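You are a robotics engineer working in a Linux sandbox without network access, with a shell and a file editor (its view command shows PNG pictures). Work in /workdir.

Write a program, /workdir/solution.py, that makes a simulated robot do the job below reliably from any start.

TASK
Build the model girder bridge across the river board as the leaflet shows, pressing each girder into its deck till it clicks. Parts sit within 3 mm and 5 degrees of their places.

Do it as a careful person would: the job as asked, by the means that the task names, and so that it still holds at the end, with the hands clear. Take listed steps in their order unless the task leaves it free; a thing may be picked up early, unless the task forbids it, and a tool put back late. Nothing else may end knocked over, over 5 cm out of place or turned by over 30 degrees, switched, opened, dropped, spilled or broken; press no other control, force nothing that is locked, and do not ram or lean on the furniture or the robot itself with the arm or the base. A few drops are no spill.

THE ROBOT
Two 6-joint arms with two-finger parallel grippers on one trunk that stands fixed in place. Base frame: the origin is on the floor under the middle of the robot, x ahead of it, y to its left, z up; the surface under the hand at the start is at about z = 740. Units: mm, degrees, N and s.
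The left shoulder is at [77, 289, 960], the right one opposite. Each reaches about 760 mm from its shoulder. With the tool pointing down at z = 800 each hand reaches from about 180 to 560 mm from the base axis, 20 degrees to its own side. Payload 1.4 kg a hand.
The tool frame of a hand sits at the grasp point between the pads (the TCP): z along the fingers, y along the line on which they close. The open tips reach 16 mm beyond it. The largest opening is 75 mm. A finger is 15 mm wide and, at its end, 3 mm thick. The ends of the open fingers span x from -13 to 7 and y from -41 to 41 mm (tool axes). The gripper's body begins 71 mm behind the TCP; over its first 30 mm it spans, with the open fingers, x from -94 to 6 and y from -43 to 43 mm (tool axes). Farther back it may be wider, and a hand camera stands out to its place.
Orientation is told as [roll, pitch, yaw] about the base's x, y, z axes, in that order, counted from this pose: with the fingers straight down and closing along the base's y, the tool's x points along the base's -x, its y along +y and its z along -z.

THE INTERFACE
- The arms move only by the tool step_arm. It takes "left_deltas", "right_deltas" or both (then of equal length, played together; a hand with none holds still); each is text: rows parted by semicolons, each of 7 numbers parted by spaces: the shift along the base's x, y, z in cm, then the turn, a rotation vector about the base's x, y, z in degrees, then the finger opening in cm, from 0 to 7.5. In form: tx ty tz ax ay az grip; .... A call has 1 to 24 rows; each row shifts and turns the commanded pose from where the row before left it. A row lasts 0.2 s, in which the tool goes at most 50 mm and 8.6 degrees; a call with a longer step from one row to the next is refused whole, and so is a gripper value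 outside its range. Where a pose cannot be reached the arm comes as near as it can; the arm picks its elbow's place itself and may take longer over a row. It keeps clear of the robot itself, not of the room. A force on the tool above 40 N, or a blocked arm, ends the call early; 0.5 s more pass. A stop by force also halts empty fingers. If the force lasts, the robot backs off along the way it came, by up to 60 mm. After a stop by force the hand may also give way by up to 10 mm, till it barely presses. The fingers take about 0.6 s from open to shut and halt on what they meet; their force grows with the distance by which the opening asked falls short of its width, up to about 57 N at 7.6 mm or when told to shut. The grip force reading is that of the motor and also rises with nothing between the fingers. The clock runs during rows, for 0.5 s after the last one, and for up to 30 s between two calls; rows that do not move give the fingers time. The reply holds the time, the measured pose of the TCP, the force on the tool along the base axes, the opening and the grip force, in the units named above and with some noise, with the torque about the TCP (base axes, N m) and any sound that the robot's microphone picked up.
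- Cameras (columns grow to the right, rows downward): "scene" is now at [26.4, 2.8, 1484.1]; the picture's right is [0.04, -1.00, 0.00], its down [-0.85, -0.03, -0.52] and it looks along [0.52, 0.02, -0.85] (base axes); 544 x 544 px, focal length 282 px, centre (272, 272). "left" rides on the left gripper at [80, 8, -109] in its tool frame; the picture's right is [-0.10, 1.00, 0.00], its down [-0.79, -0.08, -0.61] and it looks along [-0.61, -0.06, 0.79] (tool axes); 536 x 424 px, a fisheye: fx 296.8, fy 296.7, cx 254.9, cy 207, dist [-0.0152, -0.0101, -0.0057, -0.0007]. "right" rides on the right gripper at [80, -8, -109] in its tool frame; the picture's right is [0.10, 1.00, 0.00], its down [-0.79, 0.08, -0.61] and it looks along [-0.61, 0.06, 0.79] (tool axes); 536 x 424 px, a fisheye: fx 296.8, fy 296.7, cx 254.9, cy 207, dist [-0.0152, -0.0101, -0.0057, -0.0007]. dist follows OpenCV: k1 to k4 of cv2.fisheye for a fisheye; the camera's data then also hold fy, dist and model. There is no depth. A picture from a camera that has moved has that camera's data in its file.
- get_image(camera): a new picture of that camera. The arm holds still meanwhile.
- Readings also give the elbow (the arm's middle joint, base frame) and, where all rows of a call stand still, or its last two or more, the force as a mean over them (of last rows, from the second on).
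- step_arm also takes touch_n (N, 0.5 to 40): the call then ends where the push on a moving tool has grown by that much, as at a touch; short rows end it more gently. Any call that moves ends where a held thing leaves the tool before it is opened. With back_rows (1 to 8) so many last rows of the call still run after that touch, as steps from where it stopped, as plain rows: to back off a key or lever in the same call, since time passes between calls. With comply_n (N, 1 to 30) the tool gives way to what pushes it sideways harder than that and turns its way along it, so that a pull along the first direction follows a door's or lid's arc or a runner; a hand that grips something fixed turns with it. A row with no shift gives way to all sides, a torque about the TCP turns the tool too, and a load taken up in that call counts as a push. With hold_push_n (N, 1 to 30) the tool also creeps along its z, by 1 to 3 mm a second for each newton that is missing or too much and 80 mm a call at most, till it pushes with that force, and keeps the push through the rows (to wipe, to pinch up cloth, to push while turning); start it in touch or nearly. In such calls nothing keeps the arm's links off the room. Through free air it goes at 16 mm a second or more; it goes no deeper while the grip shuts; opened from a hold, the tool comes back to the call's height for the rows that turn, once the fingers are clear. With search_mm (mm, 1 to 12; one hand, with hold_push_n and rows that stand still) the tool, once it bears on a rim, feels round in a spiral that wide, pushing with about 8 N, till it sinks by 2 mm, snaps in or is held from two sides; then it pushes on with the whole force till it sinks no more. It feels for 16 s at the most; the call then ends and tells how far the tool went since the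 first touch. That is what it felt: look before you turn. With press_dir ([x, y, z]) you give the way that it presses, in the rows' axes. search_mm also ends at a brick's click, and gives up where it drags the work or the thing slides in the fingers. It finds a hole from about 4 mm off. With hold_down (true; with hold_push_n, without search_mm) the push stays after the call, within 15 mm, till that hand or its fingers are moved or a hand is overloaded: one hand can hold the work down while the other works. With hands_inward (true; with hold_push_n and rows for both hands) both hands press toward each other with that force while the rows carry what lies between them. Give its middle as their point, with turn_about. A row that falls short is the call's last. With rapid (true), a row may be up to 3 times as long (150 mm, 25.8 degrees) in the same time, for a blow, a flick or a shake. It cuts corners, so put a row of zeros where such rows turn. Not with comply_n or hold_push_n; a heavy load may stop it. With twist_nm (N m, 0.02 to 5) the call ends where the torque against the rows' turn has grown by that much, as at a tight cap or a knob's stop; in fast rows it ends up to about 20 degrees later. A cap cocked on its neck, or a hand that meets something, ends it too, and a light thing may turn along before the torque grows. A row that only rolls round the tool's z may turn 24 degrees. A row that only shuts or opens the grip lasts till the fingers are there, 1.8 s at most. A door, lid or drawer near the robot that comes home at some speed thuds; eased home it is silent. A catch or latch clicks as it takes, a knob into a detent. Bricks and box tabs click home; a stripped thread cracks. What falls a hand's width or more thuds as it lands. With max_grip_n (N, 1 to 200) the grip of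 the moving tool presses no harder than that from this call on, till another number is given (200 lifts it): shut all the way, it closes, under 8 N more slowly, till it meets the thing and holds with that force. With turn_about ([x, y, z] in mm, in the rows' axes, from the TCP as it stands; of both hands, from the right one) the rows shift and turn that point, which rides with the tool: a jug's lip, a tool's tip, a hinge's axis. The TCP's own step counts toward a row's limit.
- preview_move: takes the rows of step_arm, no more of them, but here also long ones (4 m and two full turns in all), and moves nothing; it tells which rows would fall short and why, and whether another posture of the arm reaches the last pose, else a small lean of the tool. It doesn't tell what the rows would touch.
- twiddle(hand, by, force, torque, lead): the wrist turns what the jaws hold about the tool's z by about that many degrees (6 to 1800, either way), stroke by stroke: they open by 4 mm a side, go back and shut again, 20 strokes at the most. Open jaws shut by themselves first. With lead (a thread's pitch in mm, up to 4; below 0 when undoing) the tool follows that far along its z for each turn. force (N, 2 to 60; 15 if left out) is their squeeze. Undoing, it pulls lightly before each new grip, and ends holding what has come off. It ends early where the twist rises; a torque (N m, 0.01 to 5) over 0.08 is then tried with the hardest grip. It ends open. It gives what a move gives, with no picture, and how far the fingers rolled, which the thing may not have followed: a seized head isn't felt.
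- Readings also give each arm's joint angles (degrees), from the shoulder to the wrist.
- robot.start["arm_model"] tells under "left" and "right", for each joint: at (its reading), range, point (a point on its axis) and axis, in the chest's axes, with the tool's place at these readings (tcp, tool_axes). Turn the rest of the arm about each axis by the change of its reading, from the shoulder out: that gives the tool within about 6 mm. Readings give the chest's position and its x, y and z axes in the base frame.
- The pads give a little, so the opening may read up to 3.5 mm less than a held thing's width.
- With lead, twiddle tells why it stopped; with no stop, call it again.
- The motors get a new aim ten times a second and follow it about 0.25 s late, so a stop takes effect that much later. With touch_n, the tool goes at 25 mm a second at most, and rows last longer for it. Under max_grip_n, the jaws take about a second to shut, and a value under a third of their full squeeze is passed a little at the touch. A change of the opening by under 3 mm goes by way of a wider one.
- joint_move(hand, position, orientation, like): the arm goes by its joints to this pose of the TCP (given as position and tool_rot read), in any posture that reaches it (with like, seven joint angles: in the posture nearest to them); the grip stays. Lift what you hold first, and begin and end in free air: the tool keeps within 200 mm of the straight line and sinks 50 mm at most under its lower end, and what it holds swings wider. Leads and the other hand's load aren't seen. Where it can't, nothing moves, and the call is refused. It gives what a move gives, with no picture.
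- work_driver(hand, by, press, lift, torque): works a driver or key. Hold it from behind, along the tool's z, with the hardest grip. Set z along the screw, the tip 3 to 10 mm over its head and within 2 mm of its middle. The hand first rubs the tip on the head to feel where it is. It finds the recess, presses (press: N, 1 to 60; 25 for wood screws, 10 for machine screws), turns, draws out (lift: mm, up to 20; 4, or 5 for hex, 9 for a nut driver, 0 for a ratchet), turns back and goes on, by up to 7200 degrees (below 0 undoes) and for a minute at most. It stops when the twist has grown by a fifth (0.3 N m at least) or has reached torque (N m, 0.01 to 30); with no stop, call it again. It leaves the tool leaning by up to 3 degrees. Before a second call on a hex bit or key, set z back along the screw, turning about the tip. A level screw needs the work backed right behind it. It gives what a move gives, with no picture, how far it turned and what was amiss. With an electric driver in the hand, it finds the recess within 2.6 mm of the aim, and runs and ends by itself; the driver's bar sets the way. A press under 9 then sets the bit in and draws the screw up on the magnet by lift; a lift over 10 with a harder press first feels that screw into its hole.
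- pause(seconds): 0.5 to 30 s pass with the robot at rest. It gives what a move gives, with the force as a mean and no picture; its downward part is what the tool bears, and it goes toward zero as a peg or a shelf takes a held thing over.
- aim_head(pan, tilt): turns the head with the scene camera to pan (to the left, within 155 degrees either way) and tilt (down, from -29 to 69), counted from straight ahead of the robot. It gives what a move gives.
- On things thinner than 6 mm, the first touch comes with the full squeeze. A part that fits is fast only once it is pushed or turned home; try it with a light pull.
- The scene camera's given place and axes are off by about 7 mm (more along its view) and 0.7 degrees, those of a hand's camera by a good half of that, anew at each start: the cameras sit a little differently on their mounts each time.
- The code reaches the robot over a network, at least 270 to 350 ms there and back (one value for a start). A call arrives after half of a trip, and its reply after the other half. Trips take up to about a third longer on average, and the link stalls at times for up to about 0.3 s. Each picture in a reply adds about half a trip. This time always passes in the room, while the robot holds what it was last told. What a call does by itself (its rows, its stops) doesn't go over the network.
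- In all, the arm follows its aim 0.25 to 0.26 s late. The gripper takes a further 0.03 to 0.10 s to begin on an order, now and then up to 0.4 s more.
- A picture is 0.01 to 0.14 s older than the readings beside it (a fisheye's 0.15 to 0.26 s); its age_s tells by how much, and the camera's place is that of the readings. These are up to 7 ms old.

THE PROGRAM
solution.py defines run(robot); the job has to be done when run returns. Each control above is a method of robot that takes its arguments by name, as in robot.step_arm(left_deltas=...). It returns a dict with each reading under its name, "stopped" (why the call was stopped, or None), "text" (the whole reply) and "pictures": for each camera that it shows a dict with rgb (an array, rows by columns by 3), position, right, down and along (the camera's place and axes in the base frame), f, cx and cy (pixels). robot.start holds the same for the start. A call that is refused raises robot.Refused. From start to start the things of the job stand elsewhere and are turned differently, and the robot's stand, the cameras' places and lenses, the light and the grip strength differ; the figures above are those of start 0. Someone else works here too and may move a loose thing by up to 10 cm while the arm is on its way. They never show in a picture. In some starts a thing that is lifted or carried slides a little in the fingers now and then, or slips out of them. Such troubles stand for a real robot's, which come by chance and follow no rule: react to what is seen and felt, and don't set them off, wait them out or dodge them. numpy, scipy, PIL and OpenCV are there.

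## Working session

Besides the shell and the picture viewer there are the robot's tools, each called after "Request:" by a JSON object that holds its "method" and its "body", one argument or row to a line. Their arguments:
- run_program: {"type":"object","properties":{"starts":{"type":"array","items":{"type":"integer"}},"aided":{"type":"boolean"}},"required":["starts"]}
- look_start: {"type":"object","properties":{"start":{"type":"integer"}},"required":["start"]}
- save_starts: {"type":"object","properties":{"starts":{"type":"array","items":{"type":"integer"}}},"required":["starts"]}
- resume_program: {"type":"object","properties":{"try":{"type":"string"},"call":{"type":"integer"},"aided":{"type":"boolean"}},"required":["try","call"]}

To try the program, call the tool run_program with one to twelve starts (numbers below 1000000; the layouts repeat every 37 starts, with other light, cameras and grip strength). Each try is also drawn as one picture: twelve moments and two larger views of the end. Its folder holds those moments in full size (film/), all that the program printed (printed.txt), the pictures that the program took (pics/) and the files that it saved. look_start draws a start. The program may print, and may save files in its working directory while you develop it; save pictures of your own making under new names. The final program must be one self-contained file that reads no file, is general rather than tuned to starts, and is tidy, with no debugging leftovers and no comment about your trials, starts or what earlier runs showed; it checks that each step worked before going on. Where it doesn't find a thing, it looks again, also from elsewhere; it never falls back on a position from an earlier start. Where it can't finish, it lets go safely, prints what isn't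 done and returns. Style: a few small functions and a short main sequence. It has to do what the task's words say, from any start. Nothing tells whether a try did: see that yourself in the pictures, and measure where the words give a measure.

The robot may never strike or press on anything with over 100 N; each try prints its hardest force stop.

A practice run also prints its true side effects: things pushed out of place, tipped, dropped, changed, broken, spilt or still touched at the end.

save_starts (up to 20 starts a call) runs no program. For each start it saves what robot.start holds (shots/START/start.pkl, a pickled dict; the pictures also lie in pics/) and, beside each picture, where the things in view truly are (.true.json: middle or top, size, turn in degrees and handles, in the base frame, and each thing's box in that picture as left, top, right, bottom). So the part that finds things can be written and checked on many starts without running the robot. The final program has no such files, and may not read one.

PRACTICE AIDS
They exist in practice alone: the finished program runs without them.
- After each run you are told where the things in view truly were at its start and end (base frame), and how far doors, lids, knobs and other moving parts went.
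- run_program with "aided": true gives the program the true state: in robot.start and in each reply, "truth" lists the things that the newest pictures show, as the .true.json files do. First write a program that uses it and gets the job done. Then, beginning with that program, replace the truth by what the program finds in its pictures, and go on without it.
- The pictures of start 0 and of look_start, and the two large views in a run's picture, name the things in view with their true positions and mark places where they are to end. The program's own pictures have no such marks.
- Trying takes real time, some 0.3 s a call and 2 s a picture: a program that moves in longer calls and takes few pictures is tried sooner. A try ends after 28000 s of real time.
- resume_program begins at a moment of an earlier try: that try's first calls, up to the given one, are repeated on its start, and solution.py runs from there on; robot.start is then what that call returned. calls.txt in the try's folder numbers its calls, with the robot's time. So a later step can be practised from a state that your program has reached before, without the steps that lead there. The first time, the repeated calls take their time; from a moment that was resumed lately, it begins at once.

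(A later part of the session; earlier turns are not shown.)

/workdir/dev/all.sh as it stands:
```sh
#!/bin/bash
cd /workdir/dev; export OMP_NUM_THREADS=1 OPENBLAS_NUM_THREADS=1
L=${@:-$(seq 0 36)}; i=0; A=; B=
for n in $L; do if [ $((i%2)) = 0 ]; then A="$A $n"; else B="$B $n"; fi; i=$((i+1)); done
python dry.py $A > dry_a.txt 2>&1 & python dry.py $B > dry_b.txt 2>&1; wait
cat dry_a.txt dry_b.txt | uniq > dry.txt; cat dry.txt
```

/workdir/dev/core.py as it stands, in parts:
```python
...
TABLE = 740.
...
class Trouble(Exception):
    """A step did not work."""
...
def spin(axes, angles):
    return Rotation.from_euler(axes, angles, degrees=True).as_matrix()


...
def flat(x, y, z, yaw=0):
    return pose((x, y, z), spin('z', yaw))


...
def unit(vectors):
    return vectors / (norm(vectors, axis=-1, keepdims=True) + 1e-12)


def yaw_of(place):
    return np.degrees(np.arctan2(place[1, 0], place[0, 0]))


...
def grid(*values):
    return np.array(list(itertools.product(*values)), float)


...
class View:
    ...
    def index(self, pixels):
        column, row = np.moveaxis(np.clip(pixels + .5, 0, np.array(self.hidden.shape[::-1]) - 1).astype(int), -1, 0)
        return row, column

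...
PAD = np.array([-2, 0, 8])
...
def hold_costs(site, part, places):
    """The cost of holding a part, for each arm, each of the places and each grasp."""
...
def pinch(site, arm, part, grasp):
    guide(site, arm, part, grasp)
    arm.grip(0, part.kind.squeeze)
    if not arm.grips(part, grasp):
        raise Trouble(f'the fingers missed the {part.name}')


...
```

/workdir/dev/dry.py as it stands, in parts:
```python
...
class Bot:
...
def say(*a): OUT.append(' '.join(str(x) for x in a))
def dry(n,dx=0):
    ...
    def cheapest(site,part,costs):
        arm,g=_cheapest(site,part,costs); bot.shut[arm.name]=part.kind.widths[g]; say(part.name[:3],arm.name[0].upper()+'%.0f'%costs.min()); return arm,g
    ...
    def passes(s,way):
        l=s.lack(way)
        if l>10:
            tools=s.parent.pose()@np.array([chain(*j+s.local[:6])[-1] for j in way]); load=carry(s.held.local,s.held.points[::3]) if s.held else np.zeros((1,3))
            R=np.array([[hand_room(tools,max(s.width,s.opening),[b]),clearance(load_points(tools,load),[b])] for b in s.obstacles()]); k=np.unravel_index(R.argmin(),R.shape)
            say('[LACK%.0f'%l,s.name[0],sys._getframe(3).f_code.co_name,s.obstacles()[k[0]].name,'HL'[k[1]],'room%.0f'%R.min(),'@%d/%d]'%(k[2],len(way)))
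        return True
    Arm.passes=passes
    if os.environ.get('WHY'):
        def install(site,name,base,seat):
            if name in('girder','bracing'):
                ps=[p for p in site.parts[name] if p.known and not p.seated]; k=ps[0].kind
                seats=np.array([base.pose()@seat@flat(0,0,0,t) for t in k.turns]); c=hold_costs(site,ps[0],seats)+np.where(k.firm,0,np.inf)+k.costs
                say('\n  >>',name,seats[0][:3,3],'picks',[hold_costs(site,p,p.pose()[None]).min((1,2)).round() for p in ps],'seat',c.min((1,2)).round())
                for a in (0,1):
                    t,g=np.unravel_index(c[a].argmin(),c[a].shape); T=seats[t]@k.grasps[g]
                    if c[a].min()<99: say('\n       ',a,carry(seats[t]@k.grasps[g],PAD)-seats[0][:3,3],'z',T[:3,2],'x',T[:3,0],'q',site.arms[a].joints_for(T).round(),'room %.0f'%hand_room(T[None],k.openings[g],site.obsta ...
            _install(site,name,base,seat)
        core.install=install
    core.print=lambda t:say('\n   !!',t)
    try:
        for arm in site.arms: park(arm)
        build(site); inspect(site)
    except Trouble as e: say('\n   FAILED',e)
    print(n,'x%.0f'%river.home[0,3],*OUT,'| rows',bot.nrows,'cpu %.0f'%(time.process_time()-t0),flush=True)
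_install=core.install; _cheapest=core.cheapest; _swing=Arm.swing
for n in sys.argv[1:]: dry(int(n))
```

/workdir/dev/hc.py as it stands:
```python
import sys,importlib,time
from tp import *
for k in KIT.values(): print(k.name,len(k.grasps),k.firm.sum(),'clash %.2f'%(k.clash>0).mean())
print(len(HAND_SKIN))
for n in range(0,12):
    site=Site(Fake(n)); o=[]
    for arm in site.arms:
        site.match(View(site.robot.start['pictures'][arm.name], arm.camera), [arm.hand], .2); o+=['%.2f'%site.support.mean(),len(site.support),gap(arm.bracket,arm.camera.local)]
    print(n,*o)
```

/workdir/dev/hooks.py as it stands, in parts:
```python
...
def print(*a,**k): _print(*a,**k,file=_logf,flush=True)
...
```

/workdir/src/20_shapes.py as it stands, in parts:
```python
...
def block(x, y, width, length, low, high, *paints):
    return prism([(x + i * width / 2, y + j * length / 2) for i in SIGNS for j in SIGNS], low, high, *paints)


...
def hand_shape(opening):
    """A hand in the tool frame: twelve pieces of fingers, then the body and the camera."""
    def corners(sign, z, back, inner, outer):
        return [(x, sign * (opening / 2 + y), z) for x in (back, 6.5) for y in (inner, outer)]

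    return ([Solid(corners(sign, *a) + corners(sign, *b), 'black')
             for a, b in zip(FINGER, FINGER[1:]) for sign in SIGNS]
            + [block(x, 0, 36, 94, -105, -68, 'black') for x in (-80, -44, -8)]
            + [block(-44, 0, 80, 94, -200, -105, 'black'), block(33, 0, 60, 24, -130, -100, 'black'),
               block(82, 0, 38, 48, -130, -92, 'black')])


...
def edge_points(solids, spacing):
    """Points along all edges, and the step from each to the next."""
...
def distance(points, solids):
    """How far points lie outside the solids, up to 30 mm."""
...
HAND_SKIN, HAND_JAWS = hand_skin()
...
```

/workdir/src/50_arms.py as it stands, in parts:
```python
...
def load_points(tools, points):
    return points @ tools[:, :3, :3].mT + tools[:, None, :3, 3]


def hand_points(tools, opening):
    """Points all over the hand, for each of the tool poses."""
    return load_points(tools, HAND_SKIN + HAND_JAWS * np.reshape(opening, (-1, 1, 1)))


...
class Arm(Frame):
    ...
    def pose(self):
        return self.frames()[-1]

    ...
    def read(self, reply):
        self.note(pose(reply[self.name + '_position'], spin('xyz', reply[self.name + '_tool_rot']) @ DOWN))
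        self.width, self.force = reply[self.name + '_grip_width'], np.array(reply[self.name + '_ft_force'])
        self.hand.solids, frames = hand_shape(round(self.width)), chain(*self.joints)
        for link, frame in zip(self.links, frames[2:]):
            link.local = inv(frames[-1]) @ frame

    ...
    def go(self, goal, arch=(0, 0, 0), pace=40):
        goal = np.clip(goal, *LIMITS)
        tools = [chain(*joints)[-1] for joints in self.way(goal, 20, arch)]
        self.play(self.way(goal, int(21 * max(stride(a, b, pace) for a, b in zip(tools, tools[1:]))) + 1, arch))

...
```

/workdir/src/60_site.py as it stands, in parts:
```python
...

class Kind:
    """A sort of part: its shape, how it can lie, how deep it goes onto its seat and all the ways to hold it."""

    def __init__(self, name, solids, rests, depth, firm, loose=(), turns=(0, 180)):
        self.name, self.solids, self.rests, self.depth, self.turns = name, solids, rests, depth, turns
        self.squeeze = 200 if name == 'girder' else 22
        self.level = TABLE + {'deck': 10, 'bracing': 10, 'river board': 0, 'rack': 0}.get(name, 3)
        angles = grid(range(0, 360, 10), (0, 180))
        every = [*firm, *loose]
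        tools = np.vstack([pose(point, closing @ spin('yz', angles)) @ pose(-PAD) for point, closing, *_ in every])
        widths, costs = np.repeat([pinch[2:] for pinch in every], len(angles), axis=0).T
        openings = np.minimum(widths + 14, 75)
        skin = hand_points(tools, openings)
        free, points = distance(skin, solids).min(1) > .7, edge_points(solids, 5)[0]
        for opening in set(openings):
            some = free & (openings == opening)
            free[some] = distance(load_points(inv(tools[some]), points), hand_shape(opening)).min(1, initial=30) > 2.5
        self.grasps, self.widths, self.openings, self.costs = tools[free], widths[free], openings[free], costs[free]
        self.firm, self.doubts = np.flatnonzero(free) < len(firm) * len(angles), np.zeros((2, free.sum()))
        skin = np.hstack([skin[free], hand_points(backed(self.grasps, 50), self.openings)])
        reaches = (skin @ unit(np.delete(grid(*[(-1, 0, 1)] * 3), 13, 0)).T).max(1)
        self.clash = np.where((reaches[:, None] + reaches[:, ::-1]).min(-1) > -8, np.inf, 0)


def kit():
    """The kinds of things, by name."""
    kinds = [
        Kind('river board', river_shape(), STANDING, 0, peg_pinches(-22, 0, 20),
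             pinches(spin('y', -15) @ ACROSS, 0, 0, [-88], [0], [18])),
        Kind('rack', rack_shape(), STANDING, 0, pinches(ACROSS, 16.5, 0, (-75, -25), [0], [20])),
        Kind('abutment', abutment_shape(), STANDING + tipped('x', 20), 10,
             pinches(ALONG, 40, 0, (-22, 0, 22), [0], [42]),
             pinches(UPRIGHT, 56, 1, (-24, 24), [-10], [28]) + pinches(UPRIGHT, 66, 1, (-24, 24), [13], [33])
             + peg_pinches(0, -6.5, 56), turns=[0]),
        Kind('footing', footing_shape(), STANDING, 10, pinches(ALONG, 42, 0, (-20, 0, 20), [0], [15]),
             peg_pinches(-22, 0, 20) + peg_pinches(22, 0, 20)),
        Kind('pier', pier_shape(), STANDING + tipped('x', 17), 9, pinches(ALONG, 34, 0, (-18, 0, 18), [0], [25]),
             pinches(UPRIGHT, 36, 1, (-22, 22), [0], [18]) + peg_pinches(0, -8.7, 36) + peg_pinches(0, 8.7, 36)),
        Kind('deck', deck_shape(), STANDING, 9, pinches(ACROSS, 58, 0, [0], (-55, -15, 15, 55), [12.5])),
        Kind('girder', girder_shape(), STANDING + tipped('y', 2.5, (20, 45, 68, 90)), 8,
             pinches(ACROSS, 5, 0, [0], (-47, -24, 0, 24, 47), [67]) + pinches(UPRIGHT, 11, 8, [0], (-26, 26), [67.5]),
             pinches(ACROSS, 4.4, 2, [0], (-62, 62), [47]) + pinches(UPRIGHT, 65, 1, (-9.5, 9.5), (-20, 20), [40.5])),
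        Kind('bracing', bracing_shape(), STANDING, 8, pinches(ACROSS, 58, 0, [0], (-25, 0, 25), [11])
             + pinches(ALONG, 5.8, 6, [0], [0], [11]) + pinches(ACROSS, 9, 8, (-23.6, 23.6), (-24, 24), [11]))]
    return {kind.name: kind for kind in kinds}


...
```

```bash
cd /workdir; SEED=3 dev/all.sh 26 24 11 25 10 21 28 32 34 6 22 31 1 9 | grep -v 'Trying again' | cut -c1-330
```

```text
26 x584 riv L3 drag-56 drag+13 abu L2 abu L15 abu L2 foo L2 pie L1 dec L4 dec L4 gir R8 rac R2 drag-28 gir R52 gir L39 gir R10 rac R1 drag-28 drag+13 gir R4 gir R29 gir L8 bra L5 
   FAILED the bracing cannot be reached | rows 2103 cpu 29
11 x594 riv L6 drag-56 drag+13 abu L11 abu R0 
   FAILED the abutment cannot be reached | rows 657 cpu 35
10 x589 riv L5 drag-56 drag+13 abu L15 abu R3 abu L38 abu L1 foo L3 pie L2 dec R5 dec L16 gir R3 rac R2 drag-28 gir R47 gir L19 rac R1 drag-28 drag+13 gir R1 gir R36 gir L8 bra R5 
   FAILED the bracing cannot be reached | rows 2254 cpu 30
28 x570 riv L3 drag-48 drag+13 abu L11 abu L0 foo L3 pie L0 dec L4 dec L5 gir L7 rac R2 drag-28 gir R80 gir L48 gir R9 gir R3 rac R1 drag-28 gir R39 gir L15 bra L4 
   FAILED the bracing cannot be reached | rows 1912 cpu 29
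34 x604 riv L5 drag-61 drag+13 abu L16 abu R0 abu L38 abu L7 foo L5 pie L2 dec L9 dec L5 gir R21 gir L5 rac R2 drag-28 gir R45 gir L29 gir R16 rac R2 drag-27 drag+13 gir R9 gir R35 gir L9 bra L23 bra R4 bra L7 | rows 2674 cpu 25
22 x530 abu L12 abu R0 abu L0 foo L3 pie L1 dec R6 dec L3 gir R5 gir R33 gir L7 gir R4 gir R25 gir L5 bra R11 bra L7 | rows 1987 cpu 24
1 x635 riv L9 drag-92 drag+13 abu L16 abu R3 abu L0 foo L6 pie L5 dec L11 dec L6 gir R16 gir L2 gir R19 gir L3 rac R2 drag-94 drag+13 gir R7 gir R24 gir L2 
   FAILED the bracing cannot be reached | rows 2142 cpu 27
24 x626 riv L8 drag-83 drag+13 abu L13 abu R0 
25 x581 riv L4 drag-56 drag+13 abu L6 abu L0 foo L3 pie L1 dec L5 dec L5 gir R5 rac R2 drag-28 gir R45 gir L31 gir R17 rac R1 drag-32 drag+13 gir R2 rac R1 drag-28 gir R30 gir L6 bra L7 
   FAILED the bracing cannot be reached | rows 2020 cpu 30
21 x638 riv L9 drag-95 drag+13 abu L12 abu R0 abu L38 abu L1 foo L4 pie L2 dec R7 dec L4 gir R8 rac R2 drag-28 gir R50 gir L21 rac R2 drag-67 drag+13 gir R3 gir R29 gir L7 bra R13 
   FAILED the bracing cannot be reached | rows 2230 cpu 32
32 x600 riv R5 drag-57 drag+13 abu L12 abu R1 abu L2 foo L17 pie L19 pie R1 dec R6 dec L8 gir R15 gir L2 rac R2 drag-28 gir R48 gir L20 gir R5 gir R5 bra L11 
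   FAILED the bracing cannot be reached | rows 2229 cpu 30
6 x570 riv L4 drag-48 drag+13 abu L10 abu R0 abu L11 foo L5 pie L1 dec L7 dec L4 gir R4 gir R40 gir L14 rac R2 drag-56 drag+13 gir R1 gir R26 gir L9 bra L9 
   FAILED the bracing cannot be reached | rows 2107 cpu 31
31 x589 riv L4 drag-56 drag+13 abu L6 abu L0 foo L3 pie L1 dec L3 
   FAILED the deck cannot be reached | rows 726 cpu 20
9 x647 riv R8 drag-104 drag+13 abu L16 abu R0 abu L0 foo L17 pie R3 dec R3 dec R9 gir R11 gir R8 rac R2 drag-90 drag+13 gir R5 rac R1 drag-28 gir R4 bra R9 bra R14 rac R1 drag+73 riv R6 drag+59 | rows 2308 cpu 23
```

```bash
cd /workdir; python - <<'E'
s=open('dev/dry.py').read()
a=s.index("    if os.environ.get('WHY'):"); b=s.index("    core.print=")
s=s[:a]+'''    if os.environ.get('WHY'):
        def brief(k,c):
            out=[]
            for p in np.unique(carry_pads(k).round(0),axis=0):
                for flip in (0,1):
                    m=(norm(carry_pads(k)-p,axis=1)<1)&(c<np.inf)&(FL(k)==flip)
                    if m.any(): out.append('%s%s:'%(p.astype(int),'+-'[flip])+','.join('%.0f(%.0f)'%(LEAN(k)[g],c[g]) for g in np.flatnonzero(m)))
            return ''.join('\\n          '+o for o in out)
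        def carry_pads(k): return (k.grasps@np.r_[PAD,1])[:,:3]
        def FL(k): return (k.grasps[:,:3,1]@(1,.7,.3)<0).astype(int)
        def LEAN(k): return np.degrees(np.arctan2(k.grasps[:,2,0],-k.grasps[:,2,2]))
        def install(site,name,base,seat):
            try: _install(site,name,base,seat)
            except Trouble:
                ps=[p for p in site.parts[name] if p.known and not p.seated]; k=ps[0].kind
                seats=np.array([base.pose()@seat@flat(0,0,0,t) for t in k.turns]); c=hold_costs(site,ps[0],seats)+np.where(k.firm,0,np.inf)
                say('\\n  >>',name,'seat',seats[0][:3,3],yaw_of(seats[0]).round())
                for a in (0,1):
                    say('\\n     seat arm',a,brief(k,c[a,0]))
                    for p in ps: say('\\n     pick arm',a,p.pose()[:3,3],yaw_of(p.pose()).round(),brief(k,hold_costs(site,p,p.pose()[None])[a,0]))
                print(n,*OUT); os._exit(0)
        core.install=install
'''+s[b:]
open('dev/dry.py','w').write(s)
E
cd dev; export OMP_NUM_THREADS=1; (WHY=1 SEED=3 python -u dry.py 26 | cut -c1-250 > /tmp/a.txt &  WHY=1 SEED=3 python -u dry.py 11 | cut -c1-250 >/tmp/b.txt; wait); cat /tmp/a.txt /tmp/b.txt;  (WHY=1 SEED=3 python -u dry.py 31 | cut -c1-250 > /tmp/a.txt &  WHY=1 SEED=3 python -u dry.py 32 | cut -c1-250 >/tmp/b.txt; wait); cat /tmp/a.txt /tmp/b.txt
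```

```text
26 riv L3 drag-56 drag+13 abu L2 abu L15 abu L2 foo L2 pie L1 dec L4 dec L4 gir R8 rac R2 drag-28 gir R52 gir L39 gir R10 rac R1 drag-28 drag+13 gir R4 gir R29 gir L8 bra L5 
  >> bracing seat [539.4 231.  891. ] 1.0 
     seat arm 0  
     pick arm 0 [337.  47. 753.] 5.0 
          [  0 -25  11]-:-50(9),-40(6),-30(3),-20(0),-10(0),-0(0),10(3)
          [ 0  0 11]-:-50(9),-40(6),-30(3),-20(0),-10(0),-0(1)
          [ 0 25 11]-:-50(9),-40(6),-30(3),-20(0),-10(0),-0(1) 
     seat arm 1  
     pick arm 1 [337.  47. 753.] 5.0 
          [  0 -25  11]+:-50(9),-40(6),-30(3),-20(0),-10(0),-0(0),10(1)
          [ 0  0 11]+:-50(9),-40(6),-30(3),-20(0),-10(0),-0(0),10(1),20(3)
          [ 0 25 11]+:-50(9),-40(6),-30(3),-20(0),-10(0),-0(0),10(0),20(2)
11 riv L6 drag-56 drag+13 abu L11 abu R0 
  >> abutment seat [554.2 199.6 760. ] -1.0 
     seat arm 0  
     pick arm 0 [658. 436. 740.] 86.0  
     seat arm 1 
          [-22   0  42]+:-70(21),-60(14),-50(4),-40(1),-30(0),-20(0),-10(0)
          [ 0  0 42]+:-70(44),-60(16),-50(4),-40(1),-30(0),-20(0),-10(2)
          [22  0 42]+:-60(14),-50(4),-40(1),-30(0),-20(0) 
     pick arm 1 [658. 436. 740.] 86.0 
31 riv L4 drag-56 drag+13 abu L6 abu L0 foo L3 pie L1 dec L3 
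  >> deck seat [558.8 169.1 816. ] -8.0 
     seat arm 0  
     pick arm 0 [421. -28. 753.] 0.0 
          [  0 -55  12]+:30(37),40(33)
          [  0 -55  12]-:-0(28),10(32)
          [  0 -55  13]+:30(37),40(33)
          [  0 -55  13]-:-0(28),10(32)
          [  0 -15  12]-:-0(28),10(34)
          [  0 -15  13]-:-0(28),10(34)
          [ 0 15 12]-:-50(37),-40(35),-30(35),-0(28)
          [ 0 15 13]-:-50(37),-40(35),-30(35),-0(28)
          [ 0 55 12]-:-40(8),-30(5),-20(3),-10(3),-0(6)
          [ 0 55 13]-:-40(8),-30(5),-20(3),-10(3),-0(6) 
     seat arm 1 
          [  0 -55  12]+:-40(6)
          [  0 -55  12]-:20(7),30(5)
          [  0 -55  13]+:-40(6)
          [  0 -55  13]-:20(7),30(5) 
     pick arm 1 [421. -28. 753.] 0.0 
          [ 0 15 12]+:-50(37),-40(31),-30(26),-20(21),-10(22),-0(29)
          [ 0 15 13]+:-50(37),-40(31),-30(26),-20(21),-10(22),-0(29)
          [ 0 55 12]+:-50(11),-40(8),-30(5),-20(3),-10(3),-0(3),10(9)
          [ 0 55 13]+:-50(11),-40(8),-30(5),-20(3),-10(3),-0(3),10(9)
32 riv R5 drag-57 drag+13 abu L12 abu R1 abu L2 foo L17 pie L19 pie R1 dec R6 dec L8 gir R15 gir L2 rac R2 drag-28 gir R48 gir L20 gir R5 gir R5 bra L11 
  >> bracing seat [ 560.8 -157.9  891. ] -177.0 
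     seat arm 0  
     pick arm 0 [ 342. -145.  753.] 0.0 
          [  0 -25  11]+:-10(7),-0(2),10(1),20(1),30(0),40(0)
          [  0 -25  11]-:-50(10),-40(6),-30(3),-20(0),-10(0),-0(0),10(0),20(0),30(1),40(2)
          [ 0  0 11]+:-0(4),10(2),20(1),30(1),40(0)
          [ 0  0 11]-:-50(9),-40(6),-30(3),-20(0),-10(0),-0(0),10(0),20(0),30(1),40(4)
          [ 0 25 11]+:-0(8),10(4),20(2),30(1),40(1)
          [ 0 25 11]-:-50(9),-40(6),-30(3),-20(0),-10(0),-0(0),10(0),20(0),30(2) 
     seat arm 1  
     pick arm 1 [ 342. -145.  753.] 0.0 
          [  0 -25  11]+:-50(9),-40(6),-30(3),-20(1)
          [ 0  0 11]+:-50(9),-40(6),-30(3),-20(0)
          [ 0 25 11]+:-50(9),-40(6),-30(3),-20(0),-10(1)
```

```bash
cd /workdir; python - <<'E'
def sub(p,a,b):
    s=open(p).read(); assert s.count(a)==1,(p,a,s.count(a)); open(p,'w').write(s.replace(a,b))
p='src/20_shapes.py'
sub(p,"""            + [block(x, 0, 36, 94, -105, -68, 'black') for x in (-80, -44, -8)]
            + [block(-44, 0, 80, 94, -200, -105, 'black'), block(33, 0, 60, 24, -130, -100, 'black'),
               block(82, 0, 38, 48, -130, -92, 'black')])""","""            + [block(x, 0, 31, 90, -86, -68, 'black') for x in (-80, -49, -18)]
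            + [block(-55, 0, 82, 62, -125, -86, 'black'), block(-44, 0, 80, 94, -200, -125, 'black'),
               block(28, 0, 84, 24, -125, -105, 'black'), block(86, 0, 36, 44, -135, -98, 'black')])""")
p='src/60_site.py'
s=open(p).read(); a=s.index("class Kind:"); b=s.index("def kit():")
s=s[:a]+'''def clashes(grasps, skin):
    """For each two grasps: whether no plane parts some piece of one hand from the other, as they come and go."""
    ways = unit(np.delete(grid(*[range(-2, 3)] * 3), 62, 0)[::2]).astype(np.float32)
    pieces = HAND_SKIN[:, 2] >= -44, (HAND_SKIN[:, 2] <= -44) & (HAND_SKIN[:, 0] < 7), (HAND_SKIN[:, 2] < -90) & (HAND_SKIN[:, 0] > -15)
    sweep = np.maximum(-50 * grasps[:, :3, 2] @ ways.T, 0)
    reaches = [((skin[:, piece] @ ways.T).max(1) + sweep).astype(np.float32) for piece in pieces]
    return np.any([(one[:, None] + other[:, ::-1]).min(-1) > -8 for one in reaches for other in reaches], 0)


class Kind:
    """A sort of part: its shape, how it can lie, how deep it goes onto its seat and all the ways to hold it."""

    def __init__(self, name, solids, rests, depth, firm, loose=(), turns=(0, 180)):
        self.name, self.solids, self.rests, self.depth, self.turns = name, solids, rests, depth, turns
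        self.squeeze = 200 if name == 'girder' else 22
        self.level = TABLE + {'deck': 13, 'bracing': 13, 'river board': 0, 'rack': 0}.get(name, 3)
        angles = grid(range(0, 360, 10), (0, 180))
        every = [*firm, *loose]
        tools = np.vstack([pose(point, closing @ spin('yz', angles)) @ pose(-PAD) for point, closing, *_ in every])
        widths, costs = np.repeat([pinch[2:] for pinch in every], len(angles), axis=0).T
        openings = np.minimum(widths + (9 if name in ('deck', 'bracing') else 14), 75)
        skin, points = hand_points(tools, openings), edge_points(solids, 5)[0]
        room = distance(skin, solids).min(1)
        for opening in set(openings):
            some = (room > .7) & (openings == opening)
            room[some] = np.minimum(room[some], distance(load_points(inv(tools[some]), points), hand_shape(opening)).min(1, initial=30))
        free, costs = room > .7, costs + 4 * np.maximum(3 - room, 0)
        self.grasps, self.widths, self.openings, self.costs = tools[free], widths[free], openings[free], costs[free]
        self.firm, self.doubts = np.flatnonzero(free) < len(firm) * len(angles), np.zeros((2, free.sum()))
        self.clash = np.where(clashes(self.grasps, skin[free]), np.inf, 0)


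'''+s[b:]
s=s.replace("'deck': 13, 'bracing': 13","'deck': 10, 'bracing': 10")
open(p,'w').write(s)
p='dev/dry.py'
sub(p,"""            try: _install(site,name,base,seat)
            except Trouble:""","""            def ch(site,part,costs):
                if costs.min()>float(os.environ['WHY']): raise Trouble('x')
                return cheapest(site,part,costs)
            core.cheapest=ch
            try: _install(site,name,base,seat)
            except Trouble:""")
E
./build.sh dev; cd dev; time python hc.py | head -9; export OMP_NUM_THREADS=1; (WHY=25 SEED=3 python -u dry.py 26 | cut -c1-200 > /tmp/a.txt &  WHY=25 SEED=3 python -u dry.py 25 | cut -c1-200 >/tmp/b.txt; wait); cat /tmp/a.txt /tmp/b.txt
```

```text
river board 147 137 clash 0.87
rack 56 56 clash 0.70
abutment 442 216 clash 0.75
footing 572 204 clash 0.76
pier 632 216 clash 0.65
deck 220 220 clash 0.63
girder 554 282 clash 0.40
bracing 298 298 clash 0.84
411
26 riv L7 drag-56 drag+13 abu L2 abu L15 abu L2 foo L2 pie L1 dec L4 dec L3 gir R8 rac R2 drag-28 
  >> girder seat [562.9 231.4 818. ] 1.0 
     seat arm 0 
          [  0 -26  68]+:-100(3),-90(0)
          [  0 -26  68]-:21(1),31(0),41(2)
          [ 0 26 68]-:21(3) 
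     pick arm 0 [ 469.9 -230.5  747. ] -15.0 
          [  0 -62  47]+:-20(7),-10(3),-0(1),10(1),20(0),30(0),40(0),50(0),60(2)
          [  0 -62  47]-:-60(13),-50(6),-40(2),-30(0),-20(0),-10(0),-0(0),10(1),20(2)
          [  0 -47  67]+:-10(4),-0(2),10(1),20(1),30(0),40(0),50(0),60(0),70(2)
          [  0 -47  67]-:-60(8),-50(3),-40(0),-30(0),-20(0),-10(0),-0(0),10(1),20(3)
          [  0 -24  67]+:-10(6),-0(3),10(2),20(1),30(1),40(0),50(0),60(0),70(2)
          [  0 -24  67]-:-70(15),-60(7),-50(3),-40(0),-30(0),-20(0),-10(0),-0(1),10(2),20(5)
          [ 0  0 67]+:-0(4),10(2),20(2),30(1),40(1),50(1),60(1),70(4)
          [ 0  0 67]-:-70(11),-60(6),-50(3),-40(0),-30(0),-20(0),-10(0),-0(1),10(2)
          [ 0 24 67]+:-0(7),10(4),20(3),30(2),40(1),50(1),60(3)
          [ 0 24 67]-:-70(11),-60(6),-50(3),-40(0),-30(0),-20(0),-10(0),-0(1),10(4)
          [ 0 47 67]+:10(6),20(4),30(3),40(3)
          [ 0 47 67]-:-60(6),-50(3),-40(0),-30(0),-20(0),-10(0),-0(1),10(8)
          [ 0 62 47]+:20(6)
          [ 0 62 47]-:-50(5),-40(2),-30(0),-20(0),-10(0),-0(1),10(7) 
     pick arm 0 [ 518.1 -243.5  747. ] -15.0 
          [  0 -62  47]+:-20(5),-10(2),-0(1),10(1),20(0),30(0),40(0),50(0),60(2)
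          [  0 -62  47]-:-60(12),-50(6),-40(2),-30(0),-20(0),-10(0),-0(1),10(2),20(6)
          [  0 -47  67]+:-20(6),-10(3),-0(1),10(1),20(1),30(0),40(0),50(0),60(1),70(4)
          [  0 -47  67]-:-60(8),-50(3),-40(0),-30(0),-20(0),-10(1),-0(1),10(4)
          [  0 -24  67]+:-10(4),-0(2),10(1),20(1),30(1),40(0),50(0),60(0),70(2)
          [  0 -24  67]-:-70(14),-60(6),-50(3),-40(0),-30(0),-20(0),-10(1),-0(2),10(6)
          [ 0  0 67]+:-10(6),-0(3),10(2),20(1),30(1),40(1),50(1),60(1),70(4)
          [ 0  0 67]-:-70(11),-60(6),-50(3),-40(0),-30(0),-20(0),-10(1),-0(3)
          [ 0 24 67]+:-0(5),10(3),20(2),30(2),40(1),50(1),60(2)
          [ 0 24 67]-:-70(11),-60(6),-50(3),-40(0),-30(0),-20(0),-10(1),-0(4)
          [ 0 47 67]+:-0(7),10(4),20(3),30(2),40(3)
          [ 0 47 67]-:-60(6),-50(3),-40(0),-30(0),-20(0),-10(1)
          [ 0 62 47]+:10(6),20(5)
          [ 0 62 47]-:-50(5),-40(2),-30(0),-20(0),-10(1) 
     pick arm 0 [ 566.4 -256.4  747. ] -15.0 
          [  0 -62  47]+:-10(4),-0(2),10(1),20(1),30(1),40(1),50(1),60(6)
          [  0 -62  47]-:-60(11),-50(6),-40(3),-30(1),-20(1),-10(2),-0(4)
          [  0 -47  67]+:-0(3),10(2),20(1),30(1),40(1),50(1),60(3)
          [  0 -47  67]-:-60(8),-50(4),-40(1),-30(1),-20(2),-10(4)
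          [  0 -24  67]+:-0(4),10(2),20(1),30(1),40(1),50(1),60(1),70(6)
          [  0 -24  67]-:-70(13),-60(6),-50(3),-40(1),-30(1),-20(2),-10(6)
          [ 0  0 67]+:-0(6),10(2),20(1),30(1),40(1),50(1),60(1),70(4)
          [ 0  0 67]-:-70(11),-60(6),-50(3),-40(0),-30(1),-20(2)
          [ 0 24 67]+:10(2),20(2),30(1),40(1),50(1),60(2)
          [ 0 24 67]-:-70(11),-60(6),-50(3),-40(0),-30(1),-20(4)
          [ 0 47 67]+:10(3),20(3),30(2),40(3)
          [ 0 47 67]-:-60(6),-50(3),-40(0),-30(1)
          [ 0 62 47]+:10(4),20(4)
          [ 0 62 47]-:-50(5),-40(2),-30(1) 
     seat arm 1  
     pick arm 1 [ 469.9 -230.5  747. ] -15.0 
          [  0 -26  68]+:-130(9),-120(8),-110(6),-100(6)
          [  0 -26  68]-:41(8),51(4),61(4)
          [ 0 26 68]+:-120(12),-110(9),-100(7),-90(5)
          [ 0 26 68]-:41(6),51(4),61(7) 
     pick arm 1 [ 518.1 -243.5  747. ] -15.0 
          [  0 -26  68]+:-130(34),-120(15),-110(20)
          [  0 -26  68]-:61(22)
          [ 0 26 68]+:-110(18),-100(27)
          [ 0 26 68]-:41(17),51(26),61(23) 
     pick arm 1 [ 566.4 -256.4  747. ] -15.0 
25 riv L8 drag-56 drag+13 abu L6 abu L0 foo L3 pie L1 dec L5 dec L5 gir R5 
  >> girder seat [564.7 169.1 818. ] -2.0 
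     seat arm 0 
          [  0 -26  68]+:-100(2),-90(1)
          [  0 -26  68]-:21(2),31(1),41(0),51(0),61(3)
          [ 0 26 68]+:-100(3),-90(1)
          [ 0 26 68]-:21(1),31(1),41(1) 
     pick arm 0 [ 505.4 -305.7  747. ] -10.0 
          [  0 -62  47]+:-40(7),-30(2),-20(1),-10(1),-0(0),10(1),20(1),30(1),40(3)
          [  0 -62  47]-:-40(5),-30(1),-20(1),-10(0),-0(1),10(1),20(2)
          [  0 -47  67]+:-30(3),-20(1),-10(1),-0(1),10(1),20(1),30(1),40(3)
          [  0 -47  67]-:-50(10),-40(2),-30(1),-20(1),-10(1),-0(1),10(1),20(2),30(5)
          [  0 -24  67]+:-30(5),-20(2),-10(1),-0(1),10(1),20(1),30(1),40(2),50(4)
          [  0 -24  67]-:-50(7),-40(2),-30(1),-20(1),-10(1),-0(1),10(2),20(3)
          [ 0  0 67]+:-30(8),-20(3),-10(1),-0(1),10(1),20(1),30(1),40(1),50(2),60(6)
          [ 0  0 67]-:-50(5),-40(1),-30(1),-20(1),-10(1),-0(1),10(2),20(5)
          [ 0 24 67]+:-20(4),-10(2),-0(1),10(1),20(0),30(1),40(1),50(1),60(4)
          [ 0 24 67]-:-60(10),-50(4),-40(1),-30(0),-20(1),-10(1),-0(1),10(3)
          [ 0 47 67]+:-20(6),-10(2),-0(1),10(1),20(0),30(0),40(1)
          [ 0 47 67]-:-60(8),-50(3),-40(0),-30(0),-20(0),-10(1),-0(2),10(5)
          [ 0 62 47]+:-20(7),-10(3),-0(1),10(1),20(1)
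          [ 0 62 47]-:-50(5),-40(2),-30(0),-20(0),-10(1),-0(1),10(4) 
     pick arm 0 [ 554.6 -314.3  747. ] -10.0 
          [  0 -62  47]+:-20(4),-10(3),-0(2),10(3),20(4)
          [  0 -62  47]-:-30(5),-20(3),-10(2),-0(3),10(4),20(8)
          [  0 -47  67]+:-10(6),-0(4),10(4),20(6)
          [  0 -47  67]-:-30(7),-20(5),-10(5),-0(5)
          [  0 -24  67]+:-10(7),-0(4),10(4),20(4),30(6)
          [  0 -24  67]-:-30(5),-20(4),-10(4),-0(7)
          [ 0  0 67]+:-0(4),10(3),20(3),30(3),40(6)
          [ 0  0 67]-:-40(4),-30(3),-20(3),-10(5)
          [ 0 24 67]+:-0(5),10(3),20(2),30(2),40(3),50(6)
          [ 0 24 67]-:-50(6),-40(3),-30(2),-20(3),-10(6)
          [ 0 47 67]+:-0(6),10(3),20(2),30(1),40(3)
          [ 0 47 67]-:-60(10),-50(4),-40(2),-30(2),-20(3),-10(8)
          [ 0 62 47]+:-0(3),10(2),20(1)
          [ 0 62 47]-:-50(6),-40(3),-30(1),-20(2),-10(5) 
     pick arm 0 [ 603.9 -323.   747. ] -10.0  
     seat arm 1  
     pick arm 1 [ 505.4 -305.7  747. ] -10.0 
          [ 0 26 68]+:-120(11) 
     pick arm 1 [ 554.6 -314.3  747. ] -10.0  
     pick arm 1 [ 603.9 -323.   747. ] -10.0 
real	0m7.454s
user	0m10.890s
sys	0m0.345s
```

```bash
cd /workdir && ls && wc -l src/*.py && cat build.sh && cat dev/all.sh && cat dev/hooks.py
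```

```text
build.sh
crop.py
dev
pics
runs
shots
solution.py
src
start0
v
   85 src/10_geometry.py
  215 src/20_shapes.py
  132 src/30_pictures.py
  139 src/40_filter.py
  242 src/50_arms.py
  121 src/60_site.py
  162 src/65_seeing.py
   44 src/70_plan.py
  218 src/80_skills.py
   46 src/85_boards.py
   72 src/87_mishaps.py
   88 src/90_job.py
 1564 total
#!/bin/bash
# ./build.sh         -> final solution.py ; ./build.sh dev [extra.py] -> with hooks
cd /workdir
python - "$@" <<'PY'
import sys,glob
src='\n\n'.join(open(f).read().rstrip('\n')+'\n' for f in sorted(glob.glob('src/*.py')))
open('dev/core.py','w').write(src)
if len(sys.argv)>1:
    src+='\n\n'+open('dev/hooks.py').read()
    for f in sys.argv[2:]: src+='\n\n'+open(f).read()
open('solution.py','w').write(src)
PY
#!/bin/bash
cd /workdir/dev; export OMP_NUM_THREADS=1 OPENBLAS_NUM_THREADS=1
L=${@:-$(seq 0 36)}; i=0; A=; B=
for n in $L; do if [ $((i%2)) = 0 ]; then A="$A $n"; else B="$B $n"; fi; i=$((i+1)); done
python dry.py $A > dry_a.txt 2>&1 & python dry.py $B > dry_b.txt 2>&1; wait
cat dry_a.txt dry_b.txt | uniq > dry.txt; cat dry.txt
# ================= dev hooks
import pickle as _pk, time as _time, os as _os
np.set_printoptions(precision=2,suppress=True,linewidth=200,formatter={'float':lambda v:('%.1f'%v).replace('-0.0','0').replace('.0','')})
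class D: steps=[]; truth={}; calls=0; n=0; views=[]; t=0; view=None; cheat=False; site=None; t0=_time.process_time(); log=[]; draw=True
NAMES={'river board':'river board','rack':'girder board','abutment':'stone abutment','footing':'pointed pier footing','pier':'stone pier','deck':'bridge deck','girder':'lattice girder','bracing':'top bracing'}
_logf=open('log.txt','w'); _print=print
def print(*a,**k): _print(*a,**k,file=_logf,flush=True)
class Spy:
    def __init__(s,robot): s.r=robot; s.start=robot.start; s.Refused=robot.Refused
    def __getattr__(s,name):
        def call(**k):
            r=getattr(s.r,name)(**k); D.calls+=1; D.t=r.get('t',D.t)
            if r.get('truth'): D.truth=r['truth']
            if r.get('stopped'): print('   STOP',D.calls,r['stopped'])
            extra=[l for l in r['text'].split('\n') if not l.startswith(('t:','left_','right_','chest','head','taken','left joints','right joints','stops so far','every row','stopped in'))]
            if name=='step_arm': D.steps.append((D.calls,k,{a:b for a,b in r.items() if a not in('pictures','text','truth')}))
            if extra: print('   TEXT',D.calls,extra)
            return r
        return call
def true_poses(name):
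    out=[]
    for t in D.truth:
        if t['name']==NAMES[name]:
            out.append(flat(*t['centre'][:2],t['foot_top_z'][0],t['yaw']+90))
    return out
def overlay(view):
    site=D.site; im=cv2.resize(np.clip(view.lens['rgb']*min(2.,200/np.percentile(view.lens['rgb'],95)),0,255).astype('u1'),None,fx=2,fy=2,interpolation=cv2.INTER_CUBIC)
    for pts,col in getattr(view,'marks',[]):
        for u,v in pts:
            cv2.circle(im,(int((u*2+.5)*8),int((v*2+.5)*8)),7,col,-1,cv2.LINE_AA,3)
    cv2.putText(im,'%d %s'%(view.no,getattr(view,'said','')),(5,im.shape[0]-8),0,.6,(255,255,0),2)
    cv2.imwrite('o%03d.jpg'%view.no,im[...,::-1],[1,85])
_vinit=View.__init__
def _init(s,picture,camera,covers=()):
    _vinit(s,picture,camera,covers); s.no=D.calls; s.marks=[]; s.said=''
    if not D.calls: s.no=900+D.n; D.n+=1
    s.rec=dict(no=s.no,picture=picture,place=s.place,local=camera.local,tint=camera.tint,truth=D.truth,fits=[],arm=getattr(camera.parent,'name',None),joints=getattr(camera.parent,'joints',None),width=getattr(camera.parent,'width',None))
    D.views.append(s.rec)
View.__init__=_init
_match=World.match
def _m(s,view,bodies,least=.4):
    q=_match(s,view,bodies,least); D.log.append('%.2f/%d'%(s.support.mean(),q)); return q
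World.match=_m
def terr(part):
    P=part.pose(); best=None
    for t in D.truth:
        if t['name']==NAMES[part.name]:
            c=carry(P,np.mean([np.min([s.low for s in part.solids],0),np.max([s.high for s in part.solids],0)],0)); d=c-t['centre']
            if best is None or norm(d)<norm(best[:3]): best=np.r_[d,(yaw_of(P)-t['yaw'])%180-90].round(1)
    return best
_choose=choose
def choose(site,view,b,options,least):
    D.log=[]; before=inv(view.camera.pose())@b.pose(); C=view.camera.pose()
    ok=_choose(site,view,b,options,least); view.place=view.camera.pose(); after=inv(view.place)@b.pose()
    print('  #%d %s %s %s d%s err%s'%(view.no,b.name,'ok' if ok else 'NO',' '.join(D.log),gap(C@before,C@after).round(1),terr(b) if ok else ''))
    bodies=b.group(); view.rec['place']=view.place; view.rec['fits'].append((b.name,ok,[(x.name,x.pose()) for x in bodies])); view.rec['bodies']=[(x.name,x.pose()) for x in dict.fromkeys(site.bodies()+[b]*ok)]
    if D.draw:
        for x in bodies if ok or b.known else []: view.marks.append((view.project(view.outline(x,list(dict.fromkeys(site.bodies()+bodies)))[0]),(0,255,0) if ok else (255,0,255)))
        view.said+=' %s%s'%(b.name[:5],'' if ok else '?'); overlay(view)
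    return ok
_move=Arm.move
def _mv(s,tool,*a,**k):
    c=D.calls; r=_move(s,tool,*a,**k); print('  move',s.name,D.calls,'calls',D.calls-c,'miss',gap(s.pose(),tool).round(1),'F',s.force,'q3 %.0f'%s.joints[2]); return r
Arm.move=_mv
_swing=Arm.swing
def _sw(s,tool,*a,**k):
    r=_swing(s,tool,*a,**k); print('  swing',s.name,D.calls,'at',tool[:3,3],'miss',gap(s.pose(),tool),'q',s.joints.round(0)); return r
Arm.swing=_sw
_sinit=Site.__init__
def _si(s,robot): _sinit(s,robot); D.site=s
Site.__init__=_si
_run=run
def run(robot):
    robot=Spy(robot); _pk.dump(robot.start,open('start.pkl','wb'))
    try: (globals().get('trial') or _run)(robot)
    except Exception as e:
        import traceback; print(traceback.format_exc()); _print('ENDED',repr(e)[:150])
    finally:
        for v in D.views: v['picture']=dict(v['picture'],rgb=cv2.imencode('.jpg',v['picture']['rgb'],[1,96])[1])
        _pk.dump(D.views,open('views.pkl','wb')); _pk.dump(D.steps,open('steps.pkl','wb')); _print('calls',D.calls,'t',D.t,'cpu %.0f'%(_time.process_time()-D.t0))
        if D.site:
            for a in D.site.arms: print(a.name,gap(a.foot,a.parent.pose()),a.local,gap(a.bracket,a.camera.local))

_install=install
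def install(site,name,base,seat):
    print('== install',name,seat[:3,3],'call',D.calls,'t',D.t,'cpu %.0f'%(_time.process_time()-D.t0)); return _install(site,name,base,seat)

class Abort(Exception): pass
_recover=recover; D.troubles=0
def recover(site):
    D.troubles+=1
    print('   TRUTH',[(t['centre'],t['yaw'],t['tilt']) for t in D.truth if t['name']==NAMES[site.part.name]])
    if D.troubles>5 or D.calls>1200: raise Abort('too many troubles')
    _recover(site)
    print('   TRUTH',[(t['centre'],t['yaw'],t['tilt']) for t in D.truth if t['name']==NAMES[site.part.name]])
_search=search; D.lost=0
def search(site,parts):
    _search(site,parts)
    if not all(p.known for p in parts):
        D.lost+=1; print('   LOST',[p.name for p in parts if not p.known])
        if D.lost>1: raise Abort('not found')

_cheapest=cheapest
def cheapest(site,part,costs):
    arm,g=_cheapest(site,part,costs); G=part.kind.grasps[g]
    print('  take',part.name,arm.name,g,costs.min().round(1),carry(G,PAD),*(part.pose()@G)[:3,:3].T[[0,2]]); return arm,g
_miss=Landing.miss
def _ms(s,eyes):
    m=_miss(s,eyes); print('   miss',D.calls,m,s.arm.force); return m
Landing.miss=_ms
_settle=Landing.settle
def _st(s,n):
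    r=_settle(s,n); print('   settle',n,r,s.aim); return r
Landing.settle=_st
_drag=drag
def drag(site,arm,board,goal):
    c=D.calls; _drag(site,arm,board,goal); print('   dragged',board.name,'goal %.0f'%goal,board.pose()[:3,3],'yaw %.1f'%yaw_of(board.pose()),'calls',D.calls-c,arm.rest-arm.joints,arm.force,arm.pose()[:3,3])
_withdraw=withdraw
def withdraw(site):
    import sys
    if sys.exc_info()[0] is None: _withdraw(site)
    _print('troubles',D.troubles,'seated',sum(p.seated for ps in site.parts.values() for p in ps))
```

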